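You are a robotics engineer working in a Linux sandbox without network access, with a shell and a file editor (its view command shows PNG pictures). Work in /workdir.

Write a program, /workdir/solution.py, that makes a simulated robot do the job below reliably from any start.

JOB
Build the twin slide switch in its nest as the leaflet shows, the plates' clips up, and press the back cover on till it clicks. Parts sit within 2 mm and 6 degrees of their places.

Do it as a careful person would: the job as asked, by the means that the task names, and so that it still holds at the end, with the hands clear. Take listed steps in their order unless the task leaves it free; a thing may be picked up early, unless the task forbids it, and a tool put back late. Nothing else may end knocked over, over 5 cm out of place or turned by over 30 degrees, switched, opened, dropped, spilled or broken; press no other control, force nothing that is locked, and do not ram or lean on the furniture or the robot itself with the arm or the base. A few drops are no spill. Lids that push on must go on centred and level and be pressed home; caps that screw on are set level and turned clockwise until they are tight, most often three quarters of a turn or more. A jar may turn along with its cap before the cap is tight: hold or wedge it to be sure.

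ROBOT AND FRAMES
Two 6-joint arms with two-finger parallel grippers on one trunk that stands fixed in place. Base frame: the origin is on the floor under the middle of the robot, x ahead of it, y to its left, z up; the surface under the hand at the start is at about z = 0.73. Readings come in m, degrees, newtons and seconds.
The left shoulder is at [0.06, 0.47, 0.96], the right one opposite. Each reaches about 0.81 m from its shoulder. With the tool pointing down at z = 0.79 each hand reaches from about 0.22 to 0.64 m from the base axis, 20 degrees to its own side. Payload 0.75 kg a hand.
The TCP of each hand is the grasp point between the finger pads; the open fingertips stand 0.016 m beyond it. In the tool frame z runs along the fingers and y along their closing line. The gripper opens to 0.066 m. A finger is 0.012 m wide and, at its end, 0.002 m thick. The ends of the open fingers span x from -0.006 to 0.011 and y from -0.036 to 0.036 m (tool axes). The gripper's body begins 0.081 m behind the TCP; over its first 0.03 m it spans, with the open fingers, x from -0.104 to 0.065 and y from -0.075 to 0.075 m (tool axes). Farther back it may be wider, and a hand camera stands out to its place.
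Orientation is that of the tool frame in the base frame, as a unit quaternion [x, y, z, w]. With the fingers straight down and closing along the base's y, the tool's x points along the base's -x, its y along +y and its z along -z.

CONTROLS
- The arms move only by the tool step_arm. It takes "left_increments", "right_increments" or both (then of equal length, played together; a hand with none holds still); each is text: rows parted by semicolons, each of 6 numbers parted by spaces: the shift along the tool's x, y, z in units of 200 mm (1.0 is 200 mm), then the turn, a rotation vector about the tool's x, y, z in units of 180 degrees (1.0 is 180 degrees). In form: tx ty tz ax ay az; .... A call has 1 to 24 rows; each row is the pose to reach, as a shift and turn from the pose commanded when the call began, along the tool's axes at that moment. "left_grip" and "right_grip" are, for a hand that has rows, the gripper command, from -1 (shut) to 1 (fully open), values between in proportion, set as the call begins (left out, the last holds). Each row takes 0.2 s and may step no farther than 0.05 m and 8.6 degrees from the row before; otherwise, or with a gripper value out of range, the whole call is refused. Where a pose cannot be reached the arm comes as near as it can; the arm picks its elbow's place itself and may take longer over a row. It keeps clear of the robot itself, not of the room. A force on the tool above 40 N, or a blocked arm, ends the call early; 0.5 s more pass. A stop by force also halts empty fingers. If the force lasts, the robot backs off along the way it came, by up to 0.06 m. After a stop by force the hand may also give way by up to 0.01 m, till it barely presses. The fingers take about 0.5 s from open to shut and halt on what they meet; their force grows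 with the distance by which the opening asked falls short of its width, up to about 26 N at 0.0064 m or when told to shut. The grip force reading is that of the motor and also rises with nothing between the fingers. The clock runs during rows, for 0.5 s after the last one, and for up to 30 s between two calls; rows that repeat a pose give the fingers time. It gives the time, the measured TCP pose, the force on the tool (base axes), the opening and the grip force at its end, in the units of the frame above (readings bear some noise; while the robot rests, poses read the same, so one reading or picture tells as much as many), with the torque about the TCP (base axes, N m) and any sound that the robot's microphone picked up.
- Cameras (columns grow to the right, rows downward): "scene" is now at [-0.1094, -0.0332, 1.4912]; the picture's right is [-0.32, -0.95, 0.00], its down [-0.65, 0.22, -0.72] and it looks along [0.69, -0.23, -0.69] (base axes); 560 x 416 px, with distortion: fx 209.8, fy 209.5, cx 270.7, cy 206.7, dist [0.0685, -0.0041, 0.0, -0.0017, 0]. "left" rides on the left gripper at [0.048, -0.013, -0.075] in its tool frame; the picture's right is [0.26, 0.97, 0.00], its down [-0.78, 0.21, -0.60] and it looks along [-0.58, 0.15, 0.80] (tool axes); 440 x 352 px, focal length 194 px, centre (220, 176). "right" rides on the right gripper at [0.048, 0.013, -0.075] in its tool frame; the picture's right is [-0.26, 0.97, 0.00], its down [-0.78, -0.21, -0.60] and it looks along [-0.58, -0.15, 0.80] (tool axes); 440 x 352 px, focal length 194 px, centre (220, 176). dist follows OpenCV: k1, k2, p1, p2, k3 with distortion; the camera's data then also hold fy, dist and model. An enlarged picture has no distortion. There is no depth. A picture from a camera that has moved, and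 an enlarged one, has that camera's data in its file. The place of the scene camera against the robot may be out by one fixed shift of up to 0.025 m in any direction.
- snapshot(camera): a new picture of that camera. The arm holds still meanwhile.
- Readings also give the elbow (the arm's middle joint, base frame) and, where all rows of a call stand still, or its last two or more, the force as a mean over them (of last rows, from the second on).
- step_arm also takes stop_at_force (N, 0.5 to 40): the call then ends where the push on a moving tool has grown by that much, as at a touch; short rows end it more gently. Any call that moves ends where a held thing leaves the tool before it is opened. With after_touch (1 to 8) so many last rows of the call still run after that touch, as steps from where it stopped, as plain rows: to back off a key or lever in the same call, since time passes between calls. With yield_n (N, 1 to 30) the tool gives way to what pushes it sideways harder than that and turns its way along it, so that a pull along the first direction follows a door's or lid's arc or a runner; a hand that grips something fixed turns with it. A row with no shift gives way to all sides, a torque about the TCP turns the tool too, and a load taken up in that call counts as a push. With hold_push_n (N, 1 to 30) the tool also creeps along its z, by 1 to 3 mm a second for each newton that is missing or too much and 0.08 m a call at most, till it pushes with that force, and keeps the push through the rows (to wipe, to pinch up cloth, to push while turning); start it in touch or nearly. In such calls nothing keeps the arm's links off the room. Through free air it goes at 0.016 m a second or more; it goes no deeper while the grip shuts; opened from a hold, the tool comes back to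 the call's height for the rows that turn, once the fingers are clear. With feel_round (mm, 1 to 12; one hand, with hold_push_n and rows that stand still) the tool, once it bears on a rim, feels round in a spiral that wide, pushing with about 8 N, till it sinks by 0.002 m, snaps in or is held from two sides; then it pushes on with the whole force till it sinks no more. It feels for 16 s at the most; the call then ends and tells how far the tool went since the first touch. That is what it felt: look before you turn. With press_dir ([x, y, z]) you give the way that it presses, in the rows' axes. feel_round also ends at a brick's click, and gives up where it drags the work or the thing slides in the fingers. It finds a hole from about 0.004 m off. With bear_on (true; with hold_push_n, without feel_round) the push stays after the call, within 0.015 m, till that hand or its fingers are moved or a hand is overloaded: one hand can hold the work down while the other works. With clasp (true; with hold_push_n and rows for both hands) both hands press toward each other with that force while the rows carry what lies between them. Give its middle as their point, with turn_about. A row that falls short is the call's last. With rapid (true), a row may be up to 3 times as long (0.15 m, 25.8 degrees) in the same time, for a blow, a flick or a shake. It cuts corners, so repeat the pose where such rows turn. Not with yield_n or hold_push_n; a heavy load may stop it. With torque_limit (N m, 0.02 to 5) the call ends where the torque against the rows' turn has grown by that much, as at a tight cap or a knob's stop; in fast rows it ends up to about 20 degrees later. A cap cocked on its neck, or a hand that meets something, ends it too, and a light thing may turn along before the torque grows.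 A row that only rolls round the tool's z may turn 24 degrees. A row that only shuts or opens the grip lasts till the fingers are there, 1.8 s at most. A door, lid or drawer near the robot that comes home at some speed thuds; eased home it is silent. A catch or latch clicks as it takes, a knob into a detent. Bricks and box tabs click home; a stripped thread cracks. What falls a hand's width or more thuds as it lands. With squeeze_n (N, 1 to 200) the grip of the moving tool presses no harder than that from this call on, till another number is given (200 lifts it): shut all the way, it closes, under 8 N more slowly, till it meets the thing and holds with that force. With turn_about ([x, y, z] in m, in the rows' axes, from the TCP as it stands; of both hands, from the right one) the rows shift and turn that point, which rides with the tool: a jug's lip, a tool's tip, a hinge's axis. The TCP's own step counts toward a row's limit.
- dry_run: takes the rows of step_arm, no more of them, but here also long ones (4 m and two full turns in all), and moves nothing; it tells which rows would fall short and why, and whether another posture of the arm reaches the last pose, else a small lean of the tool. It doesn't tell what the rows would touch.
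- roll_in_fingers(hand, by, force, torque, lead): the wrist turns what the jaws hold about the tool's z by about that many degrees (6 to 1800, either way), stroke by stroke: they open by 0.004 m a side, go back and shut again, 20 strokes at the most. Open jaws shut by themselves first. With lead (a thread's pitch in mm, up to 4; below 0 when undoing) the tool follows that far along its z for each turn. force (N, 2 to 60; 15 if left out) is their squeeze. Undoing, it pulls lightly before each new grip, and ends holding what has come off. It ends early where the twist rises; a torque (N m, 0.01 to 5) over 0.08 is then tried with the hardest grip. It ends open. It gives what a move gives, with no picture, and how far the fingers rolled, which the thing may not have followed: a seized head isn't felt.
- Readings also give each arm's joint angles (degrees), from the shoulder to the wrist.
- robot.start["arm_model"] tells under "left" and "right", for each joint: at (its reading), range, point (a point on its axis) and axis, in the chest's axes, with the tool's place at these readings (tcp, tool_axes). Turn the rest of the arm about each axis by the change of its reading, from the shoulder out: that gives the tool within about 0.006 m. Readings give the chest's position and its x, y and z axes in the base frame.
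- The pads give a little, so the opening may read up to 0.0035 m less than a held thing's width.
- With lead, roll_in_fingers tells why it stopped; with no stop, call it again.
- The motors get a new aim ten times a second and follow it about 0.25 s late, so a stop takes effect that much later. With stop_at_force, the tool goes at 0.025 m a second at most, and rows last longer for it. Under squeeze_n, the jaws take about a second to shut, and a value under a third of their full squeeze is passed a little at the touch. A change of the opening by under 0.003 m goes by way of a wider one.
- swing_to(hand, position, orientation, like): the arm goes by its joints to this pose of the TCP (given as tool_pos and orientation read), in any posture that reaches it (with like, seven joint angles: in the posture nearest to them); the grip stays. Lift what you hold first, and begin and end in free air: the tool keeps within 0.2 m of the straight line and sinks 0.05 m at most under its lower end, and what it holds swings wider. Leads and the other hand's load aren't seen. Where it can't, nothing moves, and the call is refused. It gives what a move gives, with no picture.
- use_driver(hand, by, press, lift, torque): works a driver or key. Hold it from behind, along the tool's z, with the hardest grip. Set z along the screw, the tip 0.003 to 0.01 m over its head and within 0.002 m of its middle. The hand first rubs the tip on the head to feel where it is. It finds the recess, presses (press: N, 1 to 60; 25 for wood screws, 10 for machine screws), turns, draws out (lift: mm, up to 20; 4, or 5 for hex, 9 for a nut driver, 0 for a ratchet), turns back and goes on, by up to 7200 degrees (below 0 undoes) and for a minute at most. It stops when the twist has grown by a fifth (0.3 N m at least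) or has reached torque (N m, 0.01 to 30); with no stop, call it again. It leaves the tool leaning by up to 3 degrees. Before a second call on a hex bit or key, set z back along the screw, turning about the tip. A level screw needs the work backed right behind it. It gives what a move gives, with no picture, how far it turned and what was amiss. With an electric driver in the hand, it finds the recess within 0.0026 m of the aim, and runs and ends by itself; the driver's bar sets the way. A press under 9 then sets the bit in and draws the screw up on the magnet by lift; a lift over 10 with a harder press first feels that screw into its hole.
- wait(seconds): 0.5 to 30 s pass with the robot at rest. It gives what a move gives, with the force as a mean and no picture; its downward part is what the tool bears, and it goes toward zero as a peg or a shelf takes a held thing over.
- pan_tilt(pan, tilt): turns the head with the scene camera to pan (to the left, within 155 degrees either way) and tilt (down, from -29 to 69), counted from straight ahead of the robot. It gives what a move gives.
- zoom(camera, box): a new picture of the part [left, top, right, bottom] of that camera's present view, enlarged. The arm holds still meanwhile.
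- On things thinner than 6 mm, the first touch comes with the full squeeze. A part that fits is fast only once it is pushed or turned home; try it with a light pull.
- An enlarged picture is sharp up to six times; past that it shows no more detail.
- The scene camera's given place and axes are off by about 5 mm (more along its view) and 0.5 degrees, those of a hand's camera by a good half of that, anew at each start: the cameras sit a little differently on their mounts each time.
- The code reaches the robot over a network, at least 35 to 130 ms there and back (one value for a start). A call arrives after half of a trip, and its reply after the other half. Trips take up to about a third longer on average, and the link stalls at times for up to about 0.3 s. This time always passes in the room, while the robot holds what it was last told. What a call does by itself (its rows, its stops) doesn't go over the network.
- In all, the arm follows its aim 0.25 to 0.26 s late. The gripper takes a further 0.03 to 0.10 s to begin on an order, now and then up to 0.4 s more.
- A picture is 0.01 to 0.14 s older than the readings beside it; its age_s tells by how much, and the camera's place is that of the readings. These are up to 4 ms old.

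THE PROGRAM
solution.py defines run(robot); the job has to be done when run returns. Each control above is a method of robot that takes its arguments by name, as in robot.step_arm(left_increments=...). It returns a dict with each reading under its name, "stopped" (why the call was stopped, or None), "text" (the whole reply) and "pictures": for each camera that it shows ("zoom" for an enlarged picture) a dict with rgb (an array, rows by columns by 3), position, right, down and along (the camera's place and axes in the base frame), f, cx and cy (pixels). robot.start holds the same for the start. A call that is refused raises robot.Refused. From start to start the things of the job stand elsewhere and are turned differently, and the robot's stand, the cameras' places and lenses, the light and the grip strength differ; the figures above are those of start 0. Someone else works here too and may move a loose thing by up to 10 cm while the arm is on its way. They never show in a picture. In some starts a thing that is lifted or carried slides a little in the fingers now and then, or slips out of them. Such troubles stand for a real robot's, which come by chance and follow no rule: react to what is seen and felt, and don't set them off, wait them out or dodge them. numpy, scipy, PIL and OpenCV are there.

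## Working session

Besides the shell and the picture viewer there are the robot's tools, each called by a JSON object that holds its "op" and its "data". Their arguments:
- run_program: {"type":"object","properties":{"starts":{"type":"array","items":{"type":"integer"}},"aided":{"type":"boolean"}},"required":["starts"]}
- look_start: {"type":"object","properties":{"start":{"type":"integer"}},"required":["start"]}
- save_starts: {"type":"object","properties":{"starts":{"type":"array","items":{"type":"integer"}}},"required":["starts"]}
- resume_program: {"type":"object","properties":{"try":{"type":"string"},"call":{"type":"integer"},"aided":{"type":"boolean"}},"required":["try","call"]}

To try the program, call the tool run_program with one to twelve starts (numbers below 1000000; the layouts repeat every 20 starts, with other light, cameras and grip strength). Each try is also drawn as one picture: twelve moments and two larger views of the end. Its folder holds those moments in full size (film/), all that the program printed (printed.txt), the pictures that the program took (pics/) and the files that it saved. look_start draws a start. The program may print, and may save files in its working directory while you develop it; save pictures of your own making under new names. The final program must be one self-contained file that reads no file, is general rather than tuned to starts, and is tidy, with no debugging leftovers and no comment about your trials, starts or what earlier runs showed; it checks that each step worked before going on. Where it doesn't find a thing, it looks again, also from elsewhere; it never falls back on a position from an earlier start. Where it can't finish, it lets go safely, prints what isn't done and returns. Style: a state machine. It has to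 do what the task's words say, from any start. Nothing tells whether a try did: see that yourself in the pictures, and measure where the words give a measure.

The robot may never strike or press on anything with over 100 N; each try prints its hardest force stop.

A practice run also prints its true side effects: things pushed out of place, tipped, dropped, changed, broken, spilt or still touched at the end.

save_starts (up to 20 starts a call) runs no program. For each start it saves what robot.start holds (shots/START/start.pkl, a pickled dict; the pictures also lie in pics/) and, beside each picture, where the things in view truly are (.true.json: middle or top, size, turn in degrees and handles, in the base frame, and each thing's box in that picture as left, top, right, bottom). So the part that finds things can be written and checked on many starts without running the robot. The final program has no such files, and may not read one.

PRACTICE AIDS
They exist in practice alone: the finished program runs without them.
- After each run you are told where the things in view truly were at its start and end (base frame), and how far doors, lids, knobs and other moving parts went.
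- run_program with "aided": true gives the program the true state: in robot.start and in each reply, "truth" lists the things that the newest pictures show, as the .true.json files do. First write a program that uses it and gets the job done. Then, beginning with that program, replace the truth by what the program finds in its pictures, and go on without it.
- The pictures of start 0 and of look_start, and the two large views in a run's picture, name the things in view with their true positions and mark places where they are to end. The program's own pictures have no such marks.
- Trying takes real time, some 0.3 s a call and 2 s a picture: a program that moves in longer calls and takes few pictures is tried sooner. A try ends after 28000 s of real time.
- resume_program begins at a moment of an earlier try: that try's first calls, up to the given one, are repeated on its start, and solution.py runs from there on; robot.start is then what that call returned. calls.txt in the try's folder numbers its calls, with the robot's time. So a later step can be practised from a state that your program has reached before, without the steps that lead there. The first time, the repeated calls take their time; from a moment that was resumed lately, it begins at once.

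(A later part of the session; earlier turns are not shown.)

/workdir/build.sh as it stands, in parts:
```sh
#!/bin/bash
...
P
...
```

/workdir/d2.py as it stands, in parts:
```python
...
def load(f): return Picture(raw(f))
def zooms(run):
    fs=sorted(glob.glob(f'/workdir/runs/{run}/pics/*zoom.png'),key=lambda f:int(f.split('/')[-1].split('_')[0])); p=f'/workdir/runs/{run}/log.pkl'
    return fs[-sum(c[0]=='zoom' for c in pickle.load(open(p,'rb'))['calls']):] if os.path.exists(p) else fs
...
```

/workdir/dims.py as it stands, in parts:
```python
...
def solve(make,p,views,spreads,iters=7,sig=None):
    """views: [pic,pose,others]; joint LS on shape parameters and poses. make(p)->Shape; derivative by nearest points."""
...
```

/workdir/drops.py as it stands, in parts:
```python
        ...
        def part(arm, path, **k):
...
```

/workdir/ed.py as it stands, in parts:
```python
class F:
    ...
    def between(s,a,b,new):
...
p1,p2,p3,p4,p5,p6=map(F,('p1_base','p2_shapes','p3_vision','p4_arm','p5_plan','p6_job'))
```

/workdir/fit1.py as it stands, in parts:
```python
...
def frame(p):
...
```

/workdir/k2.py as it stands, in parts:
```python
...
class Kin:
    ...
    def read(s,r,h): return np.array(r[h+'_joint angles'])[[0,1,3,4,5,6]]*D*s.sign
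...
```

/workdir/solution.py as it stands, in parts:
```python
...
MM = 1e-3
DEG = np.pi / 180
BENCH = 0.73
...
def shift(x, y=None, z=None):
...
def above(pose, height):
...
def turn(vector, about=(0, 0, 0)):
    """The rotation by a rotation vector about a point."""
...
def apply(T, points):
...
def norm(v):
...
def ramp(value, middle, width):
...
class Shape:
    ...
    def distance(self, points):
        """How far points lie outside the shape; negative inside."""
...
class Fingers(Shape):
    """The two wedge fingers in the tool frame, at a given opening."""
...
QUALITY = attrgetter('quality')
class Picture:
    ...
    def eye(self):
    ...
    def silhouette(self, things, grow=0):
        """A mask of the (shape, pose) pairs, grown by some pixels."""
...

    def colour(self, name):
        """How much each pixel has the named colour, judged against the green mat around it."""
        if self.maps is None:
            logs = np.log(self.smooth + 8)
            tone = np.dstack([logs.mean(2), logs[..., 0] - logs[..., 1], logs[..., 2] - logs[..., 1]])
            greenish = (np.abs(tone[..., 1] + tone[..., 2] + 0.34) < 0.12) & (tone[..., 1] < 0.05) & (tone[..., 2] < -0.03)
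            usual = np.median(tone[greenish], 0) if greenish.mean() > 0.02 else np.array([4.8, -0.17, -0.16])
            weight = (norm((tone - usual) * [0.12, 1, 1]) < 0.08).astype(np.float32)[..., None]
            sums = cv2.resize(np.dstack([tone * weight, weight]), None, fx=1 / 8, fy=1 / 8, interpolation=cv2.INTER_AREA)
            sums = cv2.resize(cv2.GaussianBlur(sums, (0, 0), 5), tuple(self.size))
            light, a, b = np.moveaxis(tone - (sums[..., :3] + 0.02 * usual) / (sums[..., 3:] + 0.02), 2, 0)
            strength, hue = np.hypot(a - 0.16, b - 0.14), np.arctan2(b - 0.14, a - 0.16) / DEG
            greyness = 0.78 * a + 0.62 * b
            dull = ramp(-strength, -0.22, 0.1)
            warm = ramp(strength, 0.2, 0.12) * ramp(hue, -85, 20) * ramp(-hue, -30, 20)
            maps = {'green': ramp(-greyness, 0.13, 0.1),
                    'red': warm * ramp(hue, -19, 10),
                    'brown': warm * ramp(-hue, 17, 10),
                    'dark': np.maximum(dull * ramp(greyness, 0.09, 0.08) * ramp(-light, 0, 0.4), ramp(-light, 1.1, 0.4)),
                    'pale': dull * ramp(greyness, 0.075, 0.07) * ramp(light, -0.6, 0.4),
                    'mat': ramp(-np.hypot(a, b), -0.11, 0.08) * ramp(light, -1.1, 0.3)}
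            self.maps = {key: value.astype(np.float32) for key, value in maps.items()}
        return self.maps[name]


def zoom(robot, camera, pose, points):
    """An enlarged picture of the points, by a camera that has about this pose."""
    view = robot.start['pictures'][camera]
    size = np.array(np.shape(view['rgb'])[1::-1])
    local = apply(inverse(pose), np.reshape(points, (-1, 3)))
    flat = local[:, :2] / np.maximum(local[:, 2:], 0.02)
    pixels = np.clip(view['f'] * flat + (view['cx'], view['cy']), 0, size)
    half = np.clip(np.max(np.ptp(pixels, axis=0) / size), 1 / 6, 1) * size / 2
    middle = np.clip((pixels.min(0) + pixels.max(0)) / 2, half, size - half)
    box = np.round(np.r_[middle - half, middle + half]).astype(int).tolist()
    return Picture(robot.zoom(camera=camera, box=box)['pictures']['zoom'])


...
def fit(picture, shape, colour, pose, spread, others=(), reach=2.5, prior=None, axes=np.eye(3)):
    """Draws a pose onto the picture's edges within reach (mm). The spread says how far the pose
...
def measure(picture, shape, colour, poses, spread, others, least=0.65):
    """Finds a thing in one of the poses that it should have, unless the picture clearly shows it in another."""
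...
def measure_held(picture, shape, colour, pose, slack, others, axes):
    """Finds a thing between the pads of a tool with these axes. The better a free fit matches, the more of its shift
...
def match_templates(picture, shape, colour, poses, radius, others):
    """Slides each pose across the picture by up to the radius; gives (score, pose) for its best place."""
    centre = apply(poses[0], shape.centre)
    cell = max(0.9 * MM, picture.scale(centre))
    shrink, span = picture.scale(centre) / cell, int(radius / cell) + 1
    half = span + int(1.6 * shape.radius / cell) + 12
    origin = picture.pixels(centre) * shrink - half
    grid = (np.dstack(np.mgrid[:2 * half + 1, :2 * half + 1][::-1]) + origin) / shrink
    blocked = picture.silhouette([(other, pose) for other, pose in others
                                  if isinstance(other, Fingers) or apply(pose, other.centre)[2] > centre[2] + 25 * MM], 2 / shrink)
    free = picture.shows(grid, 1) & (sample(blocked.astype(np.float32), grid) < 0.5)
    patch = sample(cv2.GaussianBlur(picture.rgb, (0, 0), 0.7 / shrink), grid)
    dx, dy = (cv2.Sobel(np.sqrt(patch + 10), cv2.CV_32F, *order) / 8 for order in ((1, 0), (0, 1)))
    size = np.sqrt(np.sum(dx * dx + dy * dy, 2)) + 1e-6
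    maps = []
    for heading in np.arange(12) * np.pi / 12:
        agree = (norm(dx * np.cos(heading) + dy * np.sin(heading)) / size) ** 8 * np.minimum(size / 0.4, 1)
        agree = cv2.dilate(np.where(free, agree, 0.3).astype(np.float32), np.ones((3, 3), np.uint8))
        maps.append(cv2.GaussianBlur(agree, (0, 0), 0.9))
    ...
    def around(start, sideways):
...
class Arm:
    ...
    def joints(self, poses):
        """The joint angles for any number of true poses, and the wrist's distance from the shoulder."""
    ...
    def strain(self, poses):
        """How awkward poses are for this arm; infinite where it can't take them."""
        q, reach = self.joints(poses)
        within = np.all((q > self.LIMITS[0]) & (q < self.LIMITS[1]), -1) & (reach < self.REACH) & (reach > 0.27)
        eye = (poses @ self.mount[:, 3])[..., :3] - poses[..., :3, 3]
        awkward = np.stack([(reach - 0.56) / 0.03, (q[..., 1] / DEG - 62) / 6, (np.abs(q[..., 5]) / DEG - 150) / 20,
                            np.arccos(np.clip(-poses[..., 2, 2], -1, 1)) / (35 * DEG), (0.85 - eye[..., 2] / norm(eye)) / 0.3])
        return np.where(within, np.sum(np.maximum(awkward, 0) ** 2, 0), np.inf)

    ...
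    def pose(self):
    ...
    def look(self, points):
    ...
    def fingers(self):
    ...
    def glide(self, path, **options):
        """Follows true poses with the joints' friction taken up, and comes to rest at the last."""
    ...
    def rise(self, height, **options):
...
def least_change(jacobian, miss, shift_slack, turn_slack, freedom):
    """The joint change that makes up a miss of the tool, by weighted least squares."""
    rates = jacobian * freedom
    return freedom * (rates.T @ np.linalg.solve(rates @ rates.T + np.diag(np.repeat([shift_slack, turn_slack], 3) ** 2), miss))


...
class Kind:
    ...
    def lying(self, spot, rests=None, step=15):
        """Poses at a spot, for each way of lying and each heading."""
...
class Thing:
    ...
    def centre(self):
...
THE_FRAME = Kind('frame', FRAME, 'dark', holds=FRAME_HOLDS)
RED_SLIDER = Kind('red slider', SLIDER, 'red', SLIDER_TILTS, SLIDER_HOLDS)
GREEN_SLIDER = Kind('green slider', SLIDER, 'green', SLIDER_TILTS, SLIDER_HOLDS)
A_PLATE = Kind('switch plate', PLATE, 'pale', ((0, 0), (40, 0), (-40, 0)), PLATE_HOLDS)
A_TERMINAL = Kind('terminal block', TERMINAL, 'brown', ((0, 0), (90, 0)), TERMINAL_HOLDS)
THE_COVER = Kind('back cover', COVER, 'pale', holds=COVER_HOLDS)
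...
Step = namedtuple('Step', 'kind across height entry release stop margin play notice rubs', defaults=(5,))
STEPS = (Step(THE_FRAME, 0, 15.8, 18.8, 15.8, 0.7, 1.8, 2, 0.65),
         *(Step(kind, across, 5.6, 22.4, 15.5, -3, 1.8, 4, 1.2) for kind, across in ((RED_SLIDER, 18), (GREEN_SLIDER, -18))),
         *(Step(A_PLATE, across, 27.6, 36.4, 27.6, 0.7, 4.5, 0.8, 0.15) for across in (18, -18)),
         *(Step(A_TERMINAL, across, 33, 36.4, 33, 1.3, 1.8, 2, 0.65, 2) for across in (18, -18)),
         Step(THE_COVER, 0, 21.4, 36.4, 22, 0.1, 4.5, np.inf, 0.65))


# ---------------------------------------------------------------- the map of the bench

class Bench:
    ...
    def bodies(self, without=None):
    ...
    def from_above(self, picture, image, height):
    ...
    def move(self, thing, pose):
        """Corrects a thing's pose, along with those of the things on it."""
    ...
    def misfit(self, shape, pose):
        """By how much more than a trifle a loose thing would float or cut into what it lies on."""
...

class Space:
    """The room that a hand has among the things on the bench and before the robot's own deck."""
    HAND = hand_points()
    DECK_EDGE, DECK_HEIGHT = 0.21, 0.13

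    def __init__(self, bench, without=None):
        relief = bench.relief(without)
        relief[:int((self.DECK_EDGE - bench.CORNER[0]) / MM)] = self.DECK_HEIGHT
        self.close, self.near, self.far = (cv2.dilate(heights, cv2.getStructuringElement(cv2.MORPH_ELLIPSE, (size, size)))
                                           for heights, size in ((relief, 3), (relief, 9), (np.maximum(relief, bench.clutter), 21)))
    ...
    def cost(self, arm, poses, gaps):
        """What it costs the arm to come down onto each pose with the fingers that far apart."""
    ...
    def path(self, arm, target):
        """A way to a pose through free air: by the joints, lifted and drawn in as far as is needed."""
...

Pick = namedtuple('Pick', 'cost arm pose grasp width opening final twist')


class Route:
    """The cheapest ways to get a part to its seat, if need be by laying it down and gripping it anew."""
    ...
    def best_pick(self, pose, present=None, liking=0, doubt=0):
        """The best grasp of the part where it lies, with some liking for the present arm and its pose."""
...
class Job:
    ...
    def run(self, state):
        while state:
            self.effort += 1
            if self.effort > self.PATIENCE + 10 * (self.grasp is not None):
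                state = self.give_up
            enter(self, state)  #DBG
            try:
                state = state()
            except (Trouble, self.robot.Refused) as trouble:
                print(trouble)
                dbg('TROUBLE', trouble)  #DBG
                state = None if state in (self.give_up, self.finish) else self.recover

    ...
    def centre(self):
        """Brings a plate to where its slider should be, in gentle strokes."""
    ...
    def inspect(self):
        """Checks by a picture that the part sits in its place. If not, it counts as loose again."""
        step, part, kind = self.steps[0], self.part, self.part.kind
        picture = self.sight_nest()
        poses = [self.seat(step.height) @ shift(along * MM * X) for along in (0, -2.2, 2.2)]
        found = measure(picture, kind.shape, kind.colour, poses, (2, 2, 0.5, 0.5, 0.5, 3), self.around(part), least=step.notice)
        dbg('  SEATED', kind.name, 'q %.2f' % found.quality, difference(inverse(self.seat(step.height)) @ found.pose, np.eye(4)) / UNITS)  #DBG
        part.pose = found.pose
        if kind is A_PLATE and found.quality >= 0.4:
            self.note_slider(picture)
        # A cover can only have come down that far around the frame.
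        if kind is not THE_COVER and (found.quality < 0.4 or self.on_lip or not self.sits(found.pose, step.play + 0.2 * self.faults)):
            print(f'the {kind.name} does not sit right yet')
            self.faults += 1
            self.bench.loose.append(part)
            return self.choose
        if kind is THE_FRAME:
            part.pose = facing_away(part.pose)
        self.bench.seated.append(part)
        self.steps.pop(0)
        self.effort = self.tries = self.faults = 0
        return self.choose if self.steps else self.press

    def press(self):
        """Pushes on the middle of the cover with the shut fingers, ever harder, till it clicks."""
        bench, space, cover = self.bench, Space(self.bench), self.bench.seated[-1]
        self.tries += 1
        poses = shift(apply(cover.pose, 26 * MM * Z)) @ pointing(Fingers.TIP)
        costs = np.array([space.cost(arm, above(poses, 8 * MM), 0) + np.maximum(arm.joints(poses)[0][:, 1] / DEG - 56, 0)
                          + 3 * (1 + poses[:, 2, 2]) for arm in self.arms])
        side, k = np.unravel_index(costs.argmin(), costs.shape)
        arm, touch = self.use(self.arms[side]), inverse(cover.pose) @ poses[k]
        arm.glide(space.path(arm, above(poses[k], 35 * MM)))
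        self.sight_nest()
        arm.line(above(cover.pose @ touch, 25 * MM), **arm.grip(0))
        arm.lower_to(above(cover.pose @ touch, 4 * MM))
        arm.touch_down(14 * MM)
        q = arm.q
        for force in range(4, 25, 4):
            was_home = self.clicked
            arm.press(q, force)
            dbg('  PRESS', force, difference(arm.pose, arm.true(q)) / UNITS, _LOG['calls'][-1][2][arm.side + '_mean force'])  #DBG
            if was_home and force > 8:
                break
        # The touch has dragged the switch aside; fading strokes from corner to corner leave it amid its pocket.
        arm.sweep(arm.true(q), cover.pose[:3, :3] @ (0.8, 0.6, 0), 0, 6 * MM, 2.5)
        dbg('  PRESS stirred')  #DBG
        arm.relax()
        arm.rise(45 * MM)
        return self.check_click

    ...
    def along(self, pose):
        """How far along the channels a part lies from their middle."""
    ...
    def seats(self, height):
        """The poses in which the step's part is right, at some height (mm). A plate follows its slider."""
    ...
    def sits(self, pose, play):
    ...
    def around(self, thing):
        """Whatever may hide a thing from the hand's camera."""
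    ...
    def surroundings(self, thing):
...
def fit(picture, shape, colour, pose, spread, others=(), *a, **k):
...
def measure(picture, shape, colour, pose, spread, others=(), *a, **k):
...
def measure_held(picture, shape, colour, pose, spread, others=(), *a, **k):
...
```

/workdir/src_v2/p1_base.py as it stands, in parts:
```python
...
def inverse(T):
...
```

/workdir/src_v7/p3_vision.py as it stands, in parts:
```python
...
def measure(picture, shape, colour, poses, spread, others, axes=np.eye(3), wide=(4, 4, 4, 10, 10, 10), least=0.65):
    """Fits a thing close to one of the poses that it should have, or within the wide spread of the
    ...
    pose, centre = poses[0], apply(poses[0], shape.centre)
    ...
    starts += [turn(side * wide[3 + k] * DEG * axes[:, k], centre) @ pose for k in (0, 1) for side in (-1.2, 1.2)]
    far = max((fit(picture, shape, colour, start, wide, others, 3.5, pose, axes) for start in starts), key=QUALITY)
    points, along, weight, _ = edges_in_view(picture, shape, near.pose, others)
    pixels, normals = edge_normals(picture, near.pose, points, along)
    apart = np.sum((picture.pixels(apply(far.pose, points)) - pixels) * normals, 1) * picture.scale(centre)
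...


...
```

```bash
cd /workdir && cp -r src src_v10 && python3 - <<'E'
from ed import *
p6("""        # The touch has dragged the switch aside; fading strokes from corner to corner leave it amid its pocket.
""","""        # The touch has dragged the switch aside; light, fading strokes from corner to corner leave it amid its pocket.
        arm.rise(3 * MM)
""")
p6("0, 6 * MM, 2.5)","0, 6 * MM, 3)")
E
./build.sh final && awk 'length>120{print FILENAME":"FNR": "length}' solution.py | wc -l && awk 'length>120{print FNR": "$0}' solution.py; cat > unused.py <<'E'
import ast,collections
src=open('/workdir/solution.py').read(); T=ast.parse(src)
use=collections.Counter(); defs=[]
for n in ast.walk(T):
    if isinstance(n,ast.Name): 
        if isinstance(n.ctx,ast.Load): use[n.id]+=1
        else: defs.append((n.id,n.lineno))
    elif isinstance(n,ast.Attribute):
        if isinstance(n.ctx,ast.Load): use[n.attr]+=1
        else: defs.append((n.attr,n.lineno))
    elif isinstance(n,(ast.FunctionDef,ast.ClassDef)): defs.append((n.name,n.lineno))
    elif isinstance(n,ast.alias): defs.append((n.asname or n.name,0))
print([d for d in defs if not use[d[0]] and d[0] not in('_','__init__')])
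for f in ast.walk(T):
    if isinstance(f,ast.FunctionDef):
        L={n.id for n in ast.walk(f) if isinstance(n,ast.Name) and isinstance(n.ctx,ast.Load)}
        S={n.id for n in ast.walk(f) if isinstance(n,ast.Name) and not isinstance(n.ctx,ast.Load)}|{a.arg for a in f.args.args}
        if S-L-{'_','self'}: print(f.name,S-L-{'_','self'})
E
python3 unused.py; cat ed.py
```

```text
 1734 11735 93040 solution.py
41
138:         along = self.along[k] * np.sign(np.sum(np.cross(self.along[k], eye - points) * self.outward[k], 1) + 1e-12)[:, None]
187:                 rows += [np.r_[(corner + side * t / norm(side)) * MM, side / norm(side)] for t in np.arange(1, norm(side) - 0.5)]
290:             greenish = (np.abs(tone[..., 1] + tone[..., 2] + 0.34) < 0.12) & (tone[..., 1] < 0.05) & (tone[..., 2] < -0.03)
293:             sums = cv2.resize(np.dstack([tone * weight, weight]), None, fx=1 / 8, fy=1 / 8, interpolation=cv2.INTER_AREA)
303:                     'dark': np.maximum(dull * ramp(greyness, 0.09, 0.08) * ramp(-light, 0, 0.4), ramp(-light, 1.1, 0.4)),
402:     return near, max((fit(picture, shape, colour, start, wide, others, 3.5, pose, axes) for start in starts), key=QUALITY)
406:     """Whether one sighting matches clearly better than another, with its edges at the least distance (mm) from those."""
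463:     """A slider's lips show at both ends of a plate that lies between them: then 0. Else the end (-1, 1) where one does."""
480:                                   if isinstance(other, Fingers) or apply(pose, other.centre)[2] > centre[2] + 25 * MM], 2 / shrink)
621:                             np.arccos(np.clip(-poses[..., 2, 2], -1, 1)) / (35 * DEG), (0.85 - eye[..., 2] / norm(eye)) / 0.3])
681:         found = max((fit(picture, fingers, 'dark', pose, spread, reach=4, prior=self.pose) for pose in starts), key=QUALITY)
749:         travels = np.array([(yaw, 0, elbow, 0, 0, 0) for yaw in (-0.4, -0.25, 0.25, 0.4) for elbow in np.arange(-4, -1.1, 0.2)]) * DEG
752:         travel = self.travel = travels[np.argmin(norm(wrist) + 4 * np.maximum(0.7 - wrist, 0).sum(1) - 0.1 * travels[:, 2] / DEG)]
811:     return freedom * (rates.T @ np.linalg.solve(rates @ rates.T + np.diag(np.repeat([shift_slack, turn_slack], 3) ** 2), miss))
834:                 depth = min(room / max(np.cos(lean), 0.01), hold.depth * MM) if abs(lean) < 60 * DEG else hold.depth * MM
907:          *(Step(kind, across, 5.6, 22.4, 15.5, -3, 1.8, 4, 1.2) for kind, across in ((RED_SLIDER, 18), (GREEN_SLIDER, -18))),
959:         ground = self.from_above(picture, np.maximum(picture.colour('mat'), picture.silhouette(self.bodies() + fingers, 1)), 0)
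968:         """Looks closely at the likeliest spots for one more thing of a kind. A picture with fingers in it is close enough."""
1058:         tops += [np.round(apply(thing.pose, thing.kind.shape.high)[:, 2] - BENCH, 3) for thing in self.seated if fixture is self.nest]
1069:                 gaps += [other.distance(apply(inverse(there), points)), shape.distance(apply(inverse(pose) @ there, other.point))]
1116:         self.close, self.near, self.far = (cv2.dilate(heights, cv2.getStructuringElement(cv2.MORPH_ELLIPSE, (size, size)))
1117:                                            for heights, size in ((relief, 3), (relief, 9), (np.maximum(relief, bench.clutter), 21)))
1133:         cost[able] += np.where(close < 4, 3 * close, np.inf) + 0.15 * np.minimum(near, 8) + 0.2 * np.minimum(clutter, 40)
1140:         shares = np.interp(np.arange(1, count + 1), (0, 1, count - 1, count), (0, 0.5 / (count - 1), 1 - 0.5 / (count - 1), 1))
1171:         at_stop = np.array([self.space.cost(arm, self.stops[:, None] @ kind.grasps, kind.widths + 10 * MM) for arm in arms])
1188:             poses = swivel @ pose @ kind.grasps @ turn(slant * DEG * X, Fingers.TIP) @ shift(-0.06 * abs(slant) * MM * Z)
1199:                 picks.append(Pick(costs[k], arm, poses[k], kind.grasps[k], kind.widths[k], openings[k], kind.finals[k], twist))
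1300:         routes = [Route(bench, self.arms, part, self.seats(step.release) if part.kind is step.kind else []) for part in parts]
1301:         picks = [min(route.best_pick(part.pose), route.best_pick(above(part.pose, 20 * MM), doubt=50), key=attrgetter('cost'))
1371:         arm.glide(Space(bench).path(arm, above(self.goal @ self.grasp, top + 22 * MM - self.goal[2, 3] if to_seat else 30 * MM)))
1422:         """Sweeps a plate widely along its channel, so that it drops between the lips of its slider and takes that along.
1457:         found = measure(picture, kind.shape, kind.colour, poses, (2, 2, 0.5, 0.5, 0.5, 3), self.around(part), least=step.notice)
1462:         if kind is not THE_COVER and (found.quality < 0.4 or self.on_lip or not self.sits(found.pose, step.play + 0.2 * self.faults)):
1479:         costs = np.array([space.cost(arm, above(poses, 8 * MM), 0) + np.maximum(arm.joints(poses)[0][:, 1] / DEG - 56, 0)
1534:         print('Not done:', ', '.join([f'seating the {step.kind.name}' for step in self.steps] + ['pressing the cover home']))
1608:         """Maps the slider under the plate: it lies with the plate or, if that rides on a lip, at the end of its travel."""
1653:         self.bench.move(thing, fit(picture, kind.shape, kind.colour, seen, thing.slack, self.around(thing), 1.2, known).pose)
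1672:         held = np.empty((0, 3)) if self.grasp is None else apply(self.held, self.part.kind.shape.corners.reshape(-1, 3) * 1.1)
1713:             groups.append((kind.lying(np.r_[part.centre[:2], bench.ground(*part.centre[:2])], kind.askew), np.hypot(loose, (0, 0, 6, 8, 8, 0)), 0.07))
1717:             options.append((found.quality - handicap - min(bench.misfit(kind.shape, found.pose) / (15 * MM), 0.2), found))
1728:         found = measure_held(picture, kind.shape, kind.colour, self.held, slack, [arm.fingers()] + self.bench.bodies(), arm.pose[:3, :3])
[]
press {'bench'}
class F:
    def __init__(s,n): s.p='/workdir/src/'+n+'.py'; s.s=open(s.p).read()
    def __call__(s,a,b,n=1):
        assert s.s.count(a)==n,(a,s.s.count(a)); s.s=s.s.replace(a,b); open(s.p,'w').write(s.s)
    def between(s,a,b,new):
        assert s.s.count(a)==1,(a,s.s.count(a)); i=s.s.index(a); j=s.s.index(b,i); s.s=s.s[:i]+new+s.s[j:]; open(s.p,'w').write(s.s)
p1,p2,p3,p4,p5,p6=map(F,('p1_base','p2_shapes','p3_vision','p4_arm','p5_plan','p6_job'))
```

```bash
cd /workdir && python3 - <<'E'
from ed import *
p2("""        along = self.along[k] * np.sign(np.sum(np.cross(self.along[k], eye - points) * self.outward[k], 1) + 1e-12)[:, None]
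        return points, along, np.where""","""        sense = np.sign(np.sum(np.cross(self.along[k], eye - points) * self.outward[k], 1) + 1e-12)
        return points, self.along[k] * sense[:, None], np.where""")
p2("""                rows += [np.r_[(corner + side * t / norm(side)) * MM, side / norm(side)] for t in np.arange(1, norm(side) - 0.5)]
""","""                along = side / norm(side)
                rows += [np.r_[(corner + t * along) * MM, along] for t in np.arange(1, norm(side) - 0.5)]
""")
p3.between("    def colour(self, name):","def zoom(",'''    def colour(self, name):
        """How much each pixel has the named colour."""
        if self.maps is None:
            self.maps = {key: value.astype(np.float32) for key, value in colour_maps(self.smooth).items()}
        return self.maps[name]


def colour_maps(rgb):
    """How much each pixel has each colour, judged against the green mat around it."""
    logs = np.log(rgb + 8)
    light, a, b = logs.mean(2), logs[..., 0] - logs[..., 1], logs[..., 2] - logs[..., 1]
    tone, greenish = np.dstack([light, a, b]), (np.abs(a + b + 0.34) < 0.12) & (a < 0.05) & (b < -0.03)
    usual = np.median(tone[greenish], 0) if greenish.mean() > 0.02 else np.array([4.8, -0.17, -0.16])
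    weight = (norm((tone - usual) * [0.12, 1, 1]) < 0.08).astype(np.float32)[..., None]
    sums = cv2.resize(np.dstack([tone * weight, weight]), None, fx=1 / 8, fy=1 / 8, interpolation=cv2.INTER_AREA)
    sums = cv2.resize(cv2.GaussianBlur(sums, (0, 0), 5), rgb.shape[1::-1])
    light, a, b = np.moveaxis(tone - (sums[..., :3] + 0.02 * usual) / (sums[..., 3:] + 0.02), 2, 0)
    strength, hue = np.hypot(a - 0.16, b - 0.14), np.arctan2(b - 0.14, a - 0.16) / DEG
    greyness = 0.78 * a + 0.62 * b
    dull = ramp(-strength, -0.22, 0.1)
    warm = ramp(strength, 0.2, 0.12) * ramp(hue, -85, 20) * ramp(-hue, -30, 20)
    return {'green': ramp(-greyness, 0.13, 0.1),
            'red': warm * ramp(hue, -19, 10),
            'brown': warm * ramp(-hue, 17, 10),
            'dark': np.maximum(dull * ramp(greyness, 0.09, 0.08) * ramp(-light, 0, 0.4), ramp(-light, 1.1, 0.4)),
            'pale': dull * ramp(greyness, 0.075, 0.07) * ramp(light, -0.6, 0.4),
            'mat': ramp(-np.hypot(a, b), -0.11, 0.08) * ramp(light, -1.1, 0.3)}


''')
p3("""    return near, max((fit(picture, shape, colour, start, wide, others, 3.5, pose, axes) for start in starts), key=QUALITY)
""","""    far = max((fit(picture, shape, colour, start, wide, others, 3.5, pose, axes) for start in starts), key=QUALITY)
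    return near, far
""")
p3('''"""Whether one sighting matches clearly better than another, with its edges at the least distance (mm) from those."""''',
   '''"""Whether one sighting matches clearly better than another, and their edges lie at least so many mm apart."""''')
p3('''"""A slider's lips show at both ends of a plate that lies between them: then 0. Else the end (-1, 1) where one does."""''',
   '''"""The only end (-1, 1) of a plate at which a lip of its slider shows; 0 if the plate lies between both."""''')
p3("""    blocked = picture.silhouette([(other, pose) for other, pose in others
                                  if isinstance(other, Fingers) or apply(pose, other.centre)[2] > centre[2] + 25 * MM], 2 / shrink)
""","""    overhead = [(other, pose) for other, pose in others
                if isinstance(other, Fingers) or apply(pose, other.centre)[2] > centre[2] + 25 * MM]
    blocked = picture.silhouette(overhead, 2 / shrink)
""")
p4("""        awkward = np.stack([(reach - 0.56) / 0.03, (q[..., 1] / DEG - 62) / 6, (np.abs(q[..., 5]) / DEG - 150) / 20,
                            np.arccos(np.clip(-poses[..., 2, 2], -1, 1)) / (35 * DEG), (0.85 - eye[..., 2] / norm(eye)) / 0.3])
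""","""        lean = np.arccos(np.clip(-poses[..., 2, 2], -1, 1))
        awkward = np.stack([(reach - 0.56) / 0.03, (q[..., 1] / DEG - 62) / 6, (np.abs(q[..., 5]) / DEG - 150) / 20,
                            lean / (35 * DEG), (0.85 - eye[..., 2] / norm(eye)) / 0.3])
""")
p4("""        found = max((fit(picture, fingers, 'dark', pose, spread, reach=4, prior=self.pose) for pose in starts), key=QUALITY)
""","""        found = max((fit(picture, fingers, 'dark', pose, spread, (), 4, self.pose) for pose in starts), key=QUALITY)
""")
p4("""        travels = np.array([(yaw, 0, elbow, 0, 0, 0) for yaw in (-0.4, -0.25, 0.25, 0.4) for elbow in np.arange(-4, -1.1, 0.2)]) * DEG
""","""        travels = DEG * np.array([(yaw, 0, elbow, 0, 0, 0)
                                  for yaw in (-0.4, -0.25, 0.25, 0.4) for elbow in np.arange(-4, -1.1, 0.2)])
""")
p4("""        travel = self.travel = travels[np.argmin(norm(wrist) + 4 * np.maximum(0.7 - wrist, 0).sum(1) - 0.1 * travels[:, 2] / DEG)]
""","""        costs = norm(wrist) + 4 * np.maximum(0.7 - wrist, 0).sum(1) - 0.1 * travels[:, 2] / DEG
        travel = self.travel = travels[costs.argmin()]
""")
p4("""    rates = jacobian * freedom
    return freedom * (rates.T @ np.linalg.solve(rates @ rates.T + np.diag(np.repeat([shift_slack, turn_slack], 3) ** 2), miss))
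""","""    rates, slack = jacobian * freedom, np.repeat([shift_slack, turn_slack], 3)
    return freedom * (rates.T @ np.linalg.solve(rates @ rates.T + np.diag(slack ** 2), miss))
""")
p5("""                depth = min(room / max(np.cos(lean), 0.01), hold.depth * MM) if abs(lean) < 60 * DEG else hold.depth * MM
""","""                depth = min(room / np.cos(lean) if abs(lean) < 60 * DEG else np.inf, hold.depth * MM)
""")
p5.between("STEPS = (Step(THE_FRAME","\n\n# -----",'''STEPS = (Step(THE_FRAME, 0, 15.8, 18.8, 15.8, 0.7, 1.8, 2, 0.65),
         Step(RED_SLIDER, 18, 5.6, 22.4, 15.5, -3, 1.8, 4, 1.2),
         Step(GREEN_SLIDER, -18, 5.6, 22.4, 15.5, -3, 1.8, 4, 1.2),
         Step(A_PLATE, 18, 27.6, 36.4, 27.6, 0.7, 4.5, 0.8, 0.15),
         Step(A_PLATE, -18, 27.6, 36.4, 27.6, 0.7, 4.5, 0.8, 0.15),
         Step(A_TERMINAL, 18, 33, 36.4, 33, 1.3, 1.8, 2, 0.65, 2),
         Step(A_TERMINAL, -18, 33, 36.4, 33, 1.3, 1.8, 2, 0.65, 2),
         Step(THE_COVER, 0, 21.4, 36.4, 22, 0.1, 4.5, np.inf, 0.65))
''')
p5("""        ground = self.from_above(picture, np.maximum(picture.colour('mat'), picture.silhouette(self.bodies() + fingers, 1)), 0)
""","""        familiar = np.maximum(picture.colour('mat'), picture.silhouette(self.bodies() + fingers, 1))
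        ground = self.from_above(picture, familiar, 0)
""")
p5('''"""Looks closely at the likeliest spots for one more thing of a kind. A picture with fingers in it is close enough."""''',
   '''"""Looks closely at the likeliest spots for one more thing of a kind. A hand's picture is close enough."""''')
p5("""        tops += [np.round(apply(thing.pose, thing.kind.shape.high)[:, 2] - BENCH, 3) for thing in self.seated if fixture is self.nest]
""","""        if fixture and fixture is self.nest:
            tops += [np.round(apply(thing.pose, thing.kind.shape.high)[:, 2] - BENCH, 3) for thing in self.seated]
""")
p5("""                gaps += [other.distance(apply(inverse(there), points)), shape.distance(apply(inverse(pose) @ there, other.point))]
""","""                gaps.append(other.distance(apply(inverse(there), points)))
                gaps.append(shape.distance(apply(inverse(pose) @ there, other.point)))
""")
p5("""        self.close, self.near, self.far = (cv2.dilate(heights, cv2.getStructuringElement(cv2.MORPH_ELLIPSE, (size, size)))
                                           for heights, size in ((relief, 3), (relief, 9), (np.maximum(relief, bench.clutter), 21)))
        self.clutter = bench.clutter
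""","""        self.close, self.near, self.clutter = widened(relief, 3), widened(relief, 9), bench.clutter
        self.far = widened(np.maximum(relief, bench.clutter), 21)
""")
p5("""class Space:
""","""def widened(heights, size):
    return cv2.dilate(heights, cv2.getStructuringElement(cv2.MORPH_ELLIPSE, (size, size)))


class Space:
""")
p5("""        cost[able] += np.where(close < 4, 3 * close, np.inf) + 0.15 * np.minimum(near, 8) + 0.2 * np.minimum(clutter, 40)
""","""        crowding = 0.15 * np.minimum(near, 8) + 0.2 * np.minimum(clutter, 40)
        cost[able] += np.where(close < 4, 3 * close, np.inf) + crowding
""")
p5("""        shares = np.interp(np.arange(1, count + 1), (0, 1, count - 1, count), (0, 0.5 / (count - 1), 1 - 0.5 / (count - 1), 1))
""","""        shares = np.minimum((np.arange(count) + 0.5) / (count - 1), 1)
""")
p5("""        at_stop = np.array([self.space.cost(arm, self.stops[:, None] @ kind.grasps, kind.widths + 10 * MM) for arm in arms])
""","""        tools = self.stops[:, None] @ kind.grasps
        at_stop = np.array([self.space.cost(arm, tools, kind.widths + 10 * MM) for arm in arms])
""")
p5("""            poses = swivel @ pose @ kind.grasps @ turn(slant * DEG * X, Fingers.TIP) @ shift(-0.06 * abs(slant) * MM * Z)
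""","""            skew = turn(slant * DEG * X, Fingers.TIP) @ shift(-0.06 * abs(slant) * MM * Z)
            poses = swivel @ pose @ kind.grasps @ skew
""")
p5("""                picks.append(Pick(costs[k], arm, poses[k], kind.grasps[k], kind.widths[k], openings[k], kind.finals[k], twist))
        return min(picks, key=lambda pick: pick.cost)
""","""                picks.append(Pick(costs[k], arm, poses[k], kind.grasps[k], kind.widths[k], openings[k],
                                  kind.finals[k], twist))
        return min(picks, key=COST)
""")
p5("""opening final twist')
""","""opening final twist')
COST = attrgetter('cost')
""")
p6("""        routes = [Route(bench, self.arms, part, self.seats(step.release) if part.kind is step.kind else []) for part in parts]
        picks = [min(route.best_pick(part.pose), route.best_pick(above(part.pose, 20 * MM), doubt=50), key=attrgetter('cost'))
""","""        seats = self.seats(step.release)
        routes = [Route(bench, self.arms, part, seats if part.kind is step.kind else []) for part in parts]
        picks = [min(route.best_pick(part.pose), route.best_pick(above(part.pose, 20 * MM), doubt=50), key=COST)
""")
p6("""        arm.glide(Space(bench).path(arm, above(self.goal @ self.grasp, top + 22 * MM - self.goal[2, 3] if to_seat else 30 * MM)))
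""","""        height = top + 22 * MM - self.goal[2, 3] if to_seat else 30 * MM
        arm.glide(Space(bench).path(arm, above(self.goal @ self.grasp, height)))
""")
p6('''"""Sweeps a plate widely along its channel, so that it drops between the lips of its slider and takes that along.
        As this may shift the frame, the frame is measured anew."""''',
'''"""Sweeps a plate widely along its channel, so that it drops between the lips of its slider and takes
        that along. As this may shift the frame, the frame is measured anew."""''')
p6("""        found = measure(picture, kind.shape, kind.colour, poses, (2, 2, 0.5, 0.5, 0.5, 3), self.around(part), least=step.notice)
""","""        spread = (2, 2, 0.5, 0.5, 0.5, 3)
        found = measure(picture, kind.shape, kind.colour, poses, spread, self.around(part), step.notice)
""")
p6("""        # A cover can only have come down that far around the frame.
        if kind is not THE_COVER and (found.quality < 0.4 or self.on_lip or not self.sits(found.pose, step.play + 0.2 * self.faults)):
""","""        right = found.quality >= 0.4 and not self.on_lip and self.sits(found.pose, step.play + 0.2 * self.faults)
        # A cover can only have come down that far around the frame; its click will be the proof.
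        if not right and kind is not THE_COVER:
""")
p6("""        bench, space, cover = self.bench, Space(self.bench), self.bench.seated[-1]
""","""        space, cover = Space(self.bench), self.bench.seated[-1]
""")
p6("""        costs = np.array([space.cost(arm, above(poses, 8 * MM), 0) + np.maximum(arm.joints(poses)[0][:, 1] / DEG - 56, 0)
                          + 3 * (1 + poses[:, 2, 2]) for arm in self.arms])
""","""        costs = np.array([space.cost(arm, above(poses, 8 * MM), 0) + 3 * (1 + poses[:, 2, 2])
                          + np.maximum(arm.joints(poses)[0][:, 1] / DEG - 56, 0) for arm in self.arms])
""")
p6("""        print('Not done:', ', '.join([f'seating the {step.kind.name}' for step in self.steps] + ['pressing the cover home']))
""","""        print('Not done:', *(f'seating the {step.kind.name},' for step in self.steps), 'pressing the cover home.')
""")
p6('''"""Maps the slider under the plate: it lies with the plate or, if that rides on a lip, at the end of its travel."""''',
   '''"""Maps the slider under the plate: with the plate or, if that rides on a lip, at the end of its travel."""''')
p6("""        self.bench.move(thing, fit(picture, kind.shape, kind.colour, seen, thing.slack, self.around(thing), 1.2, known).pose)
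""","""        found = fit(picture, kind.shape, kind.colour, seen, thing.slack, self.around(thing), 1.2, known)
        self.bench.move(thing, found.pose)
""")
p6("""        held = np.empty((0, 3)) if self.grasp is None else apply(self.held, self.part.kind.shape.corners.reshape(-1, 3) * 1.1)
        for _ in range(3):
            picture = arm.look(np.r_[self.surroundings(bench.nest), held])
""","""        held = [] if self.grasp is None else apply(self.held, self.part.kind.shape.corners * 1.1)
        for _ in range(3):
            picture = arm.look(np.vstack([self.surroundings(bench.nest), *held]))
""")
p6("""            groups.append((kind.lying(np.r_[part.centre[:2], bench.ground(*part.centre[:2])], kind.askew), np.hypot(loose, (0, 0, 6, 8, 8, 0)), 0.07))
""","""            poses = kind.lying(np.r_[part.centre[:2], bench.ground(*part.centre[:2])], kind.askew)
            groups.append((poses, np.hypot(loose, (0, 0, 6, 8, 8, 0)), 0.07))
""")
p6("""            options.append((found.quality - handicap - min(bench.misfit(kind.shape, found.pose) / (15 * MM), 0.2), found))
""","""            misfit = min(bench.misfit(kind.shape, found.pose) / (15 * MM), 0.2)
            options.append((found.quality - handicap - misfit, found))
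""")
p6("""        found = measure_held(picture, kind.shape, kind.colour, self.held, slack, [arm.fingers()] + self.bench.bodies(), arm.pose[:3, :3])
""","""        others = [arm.fingers()] + self.bench.bodies()
        found = measure_held(picture, kind.shape, kind.colour, self.held, slack, others, arm.pose[:3, :3])
""")
p6("""            except (Trouble, self.robot.Refused) as trouble:
""","""            except (Trouble, self.robot.Refused, np.linalg.LinAlgError) as trouble:
""")
E
./build.sh final && awk 'length>120{print FNR": "$0}' solution.py; python3 unused.py; python3 -c "
import numpy as np
for count in (3,4,9):
    print(np.interp(np.arange(1, count + 1), (0, 1, count - 1, count), (0, 0.5 / (count - 1), 1 - 0.5 / (count - 1), 1)), np.minimum((np.arange(count) + 0.5) / (count - 1), 1))"; ls *.py | tr '\n' ' '
```

```text
 1766 11785 93415 solution.py
[]
[0.25 0.75 1.  ] [0.25 0.75 1.  ]
[0.16666667 0.5        0.83333333 1.        ] [0.16666667 0.5        0.83333333 1.        ]
[0.0625 0.1875 0.3125 0.4375 0.5625 0.6875 0.8125 0.9375 1.    ] [0.0625 0.1875 0.3125 0.4375 0.5625 0.6875 0.8125 0.9375 1.    ]
a_.py an1.py an10.py an11.py an12.py an13.py an14.py an15.py an16.py an17.py an18.py an19.py an2.py an20.py an21.py an22.py an23.py an24.py an3.py an4.py an5.py an6.py an7.py an8.py an9.py b_.py big.py body.py brief.py c_.py ch.py cmp.py cover_map.py crop.py d2.py dev.py dims.py dr.py drift.py drops.py ed.py ev.py fake.py fin.py fit1.py fit2.py fl.py k2.py kin.py lib0.py lips.py mk_hand.py mont.py multi.py mv.py notes.py pl.py pr.py seats.py show.py sl.py slides.py solution.py t1.py t_first.py t_first2.py t_first3.py t_first4.py t_hand.py t_lip.py t_lip2.py t_lip3.py t_loc.py t_nudge.py t_route.py t_rv.py t_sc.py t_sq.py t_survey.py t_sv.py thaw.py tl.py tr.py tt.py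 unused.py vis.py 
```

```bash
cd /workdir && cat fake.py | head -60; grep -l REPLAY *.py; ls runs/037_start82006 runs/037_start82006/pics | head -30; ls runs/037_start82006/pics | wc -l; cat multi.py
```

```text
from d2 import *
class Fake:
    """Serves a run's first survey pictures by nearest box."""
    def __init__(s,run):
        s.L=pickle.load(open(f'/workdir/runs/{run}/log.pkl','rb')); C=s.L['calls']
        s.start=dict(C[0][2],pictures={c:raw(f'/workdir/runs/{run}/pics/000_{c}.png') for c in('left','right','scene')})
        first=[n for n,c in enumerate(C) if c[0]=='snapshot'][0]; last=next((n for n,c in enumerate(C) if n>first and c[0]!='zoom'),len(C))
        s.z=[(np.array(C[n][1]['box']),f) for f,n in zip(zooms(run),[n for n,c in enumerate(C) if c[0]=='zoom']) if first<n<last]
        s.snap=sorted(glob.glob(f'/workdir/runs/{run}/pics/*scene.png'))[1]
    def pan_tilt(s,**k): pass
    def snapshot(s,**k): return {'pictures':{'scene':raw(s.snap)}}
    def zoom(s,camera,box): return {'pictures':{'zoom':raw(min(s.z,key=lambda z:norm(z[0]-box))[1])}}
runs/037_start82006:
calls.txt
film
film.png
log.pkl
pics
printed.txt
solution.py

runs/037_start82006/pics:
000_left.json
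000_left.png
000_right.json
000_right.png
000_scene.json
000_scene.png
003_zoom.json
003_zoom.png
006_zoom.json
006_zoom.png
014_scene.json
014_scene.png
015_zoom.json
015_zoom.png
016_zoom.json
016_zoom.png
017_zoom.json
017_zoom.png
018_zoom.json
018_zoom.png
178
# python3 multi.py RUN@tag ... : overlays from several runs (best-quality fit of each shape)
from d2 import *
def sh(n): return Fingers(n[1]) if isinstance(n,tuple) else globals()[n]
ims=[]; W=int(os.environ.get('W',420)); G=float(os.environ.get('G',1.3))
for a in sys.argv[1:]:
    run,tag=a.split('@'); tag=int(tag); run=run if 'start' in run else run.replace('_','_start'); L=pickle.load(open(f'runs/{run}/log.pkl','rb'))
    Zs=dict(zip([n for n,c in enumerate(L['calls']) if c[0]=='zoom'],zooms(run)))
    pic=load(Zs[tag]); rs=[r for r in L['fits'] if r['tag']==tag]
    fits={str(r['shape']):r for r in (rs if os.environ.get('LAST') else sorted(rs,key=lambda r:r['q']))} if not os.environ.get('RAW') else {}
    im=(255*(pic.rgb/255.)**(1/G)).astype(np.uint8); s=W/im.shape[1]; im=cv2.resize(im,None,fx=s,fy=s,interpolation=cv2.INTER_CUBIC); txt=a[4:]
    for k,r in enumerate(fits.values()):
        pic.pose=r['cam']; others=[(sh(n),T) for n,T in r['others']]
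        P,E,w,_=edges_in_view(pic,sh(r['shape']),r['pose'],others)
        for p in pic.pixels(apply(r['pose'],P)):
            cv2.circle(im,tuple((((p+.5)*s-.5)*16).astype(int)),10,[(255,0,255),(255,0,0),(0,255,255),(255,255,0)][k%4],-1,cv2.LINE_AA,4)
        txt+=' %s%.2f'%(str(r['shape'])[:2],r['q'])
    cv2.putText(im,txt,(3,14),0,.45,(0,0,0),3); cv2.putText(im,txt,(3,14),0,.45,(255,255,255),1); ims.append(im)
if os.path.exists('/tmp/m.png'): os.remove('/tmp/m.png')
sheet(ims,min(len(ims),int(os.environ.get('C',1700//W))))
```

```bash
cd /workdir && cat d2.py | head -30 && cat > replay.py <<'E'
# python3 replay.py RUN : plays a logged run's replies to solution.py and compares its calls with the log
import pickle,sys,glob,json,numpy as np,time
from PIL import Image
def raw(f):
    d=json.load(open(f[:-4]+'.json')); d['rgb']=np.array(Image.open(f).convert('RGB')); return d
class Done(BaseException): pass
class R:
    class Refused(Exception): pass
    def __init__(s,run):
        s.C=pickle.load(open(f'runs/{run}/log.pkl','rb'))['calls']; s.n=0
        s.start=dict(s.C[0][2],pictures={c:raw(f'runs/{run}/pics/000_{c}.png') for c in('left','right','scene')})
        s.z=sorted(glob.glob(f'runs/{run}/pics/*zoom.png')); s.s=sorted(glob.glob(f'runs/{run}/pics/*scene.png'))[1:]
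    def __getattr__(s,name):
        def f(**kw):
            s.n+=1; nm,k,r=s.C[s.n]
            flat=lambda d:np.array([float(x) for v in d.values() if v not in('left','right','scene') for x in (v.replace(';',' ').split() if isinstance(v,str) else np.ravel(v))])
            a,b=flat(kw),flat(k)
            if nm!=name or a.shape!=b.shape or np.abs(a-b).max(initial=0)>2e-3:
                print('differs at',s.n,'of',len(s.C),name,nm,a.shape,b.shape,np.abs(a-b).max() if a.shape==b.shape else ''); raise Done
            r=dict(r)
            if name=='zoom': r['pictures']={'zoom':raw(s.z.pop(0))}
            if name=='snapshot': r['pictures']={'scene':raw(s.s.pop(0))}
            return r
        return f
import solution
for run in sys.argv[1:]:
    t=time.time()
    try: solution.run(R(run))
    except Done: pass
    print(run,'%.0f s'%(time.time()-t))
E
export OMP_NUM_THREADS=1 OPENBLAS_NUM_THREADS=1; cat runs/037_start82006/pics/003_zoom.json | head -c 600; (timeout 500 python3 replay.py 037_start82006 > /tmp/r1.txt 2>&1 &  timeout 500 python3 replay.py 037_start83100 > /tmp/r2.txt 2>&1; wait); cat /tmp/r1.txt /tmp/r2.txt
```

```text
import os
def dbg(*a): pass
for _f in ('p1_base','p2_shapes','p3_vision','p4_arm','p5_plan','p6_job'):
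    if os.path.exists(f'/workdir/src/{_f}.py'): exec(compile(open(f'/workdir/src/{_f}.py').read(),_f,'exec'))
import json,glob,pickle,time,sys
from PIL import Image
np.set_printoptions(precision=2, suppress=True, linewidth=200)
def raw(f):
    p=json.load(open(f[:-4]+'.json')); p['rgb']=np.array(Image.open(f).convert('RGB')); return p
def load(f): return Picture(raw(f))
def zooms(run):
    fs=sorted(glob.glob(f'/workdir/runs/{run}/pics/*zoom.png'),key=lambda f:int(f.split('/')[-1].split('_')[0])); p=f'/workdir/runs/{run}/log.pkl'
    return fs[-sum(c[0]=='zoom' for c in pickle.load(open(p,'rb'))['calls']):] if os.path.exists(p) else fs
class Stub:
    def __init__(s,run):
        s.L=pickle.load(open(f'/workdir/runs/{run}/log.pkl','rb')); s.start=dict(s.L['calls'][0][2],pictures={c:raw(f'/workdir/runs/{run}/pics/000_{c}.png') for c in('left','right','scene')})
def draw(pic,items,scale=1.0,gain=1.3,text='',others=()):
    im=cv2.resize((255*(pic.rgb/255.)**(1/gain)).astype(np.uint8),None,fx=scale,fy=scale,interpolation=cv2.INTER_CUBIC)
    for k,(sh,T) in enumerate(items):
        P,E,w,_=edges_in_view(pic,sh,T,[o for j,o in enumerate(items) if j!=k]+list(others))
        for p,ww in zip(pic.pixels(apply(T,P)),w):
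            cv2.circle(im,tuple((((p+.5)*scale-.5)*16).astype(int)),10,[(255,0,255),(255,255,0),(0,80,255)][k%3] if ww==1 else (0,255,255),-1,cv2.LINE_AA,4)
    cv2.putText(im,text,(3,14),0,.45,(0,0,0),3); cv2.putText(im,text,(3,14),0,.45,(255,255,255),1)
    return im
def sheet(ims,cols=3,out='/tmp/m.png'):
    h=max(i.shape[0] for i in ims); w=max(i.shape[1] for i in ims)
    M=np.zeros((h*((len(ims)+cols-1)//cols),w*cols,3),np.uint8)
    for k,i in enumerate(ims): M[k//cols*h:k//cols*h+i.shape[0],k%cols*w:k%cols*w+i.shape[1]]=i
    Image.fromarray(M).save(out)
def tint(pic):
{"position": [0.2691, 0.1471, 1.1267], "right": [-0.2556, 0.9667, 0.0106], "down": [0.7795, 0.1996, 0.5939], "along": [0.572, 0.16, -0.8045], "f": 274.5, "cx": 228.5, "cy": 185.2, "age_s": 0.108}differs at 475 of 481 step_arm step_arm (36,) (144,) 
037_start82006 117 s
the right arm was held up
the switch plate does not sit right yet
differs at 445 of 451 step_arm step_arm (36,) (144,) 
037_start83100 123 s
```

```bash
cd /workdir && cp -r src src_v11 && ./build.sh dev
```

```text
  1894  12760 101866 solution.py
```

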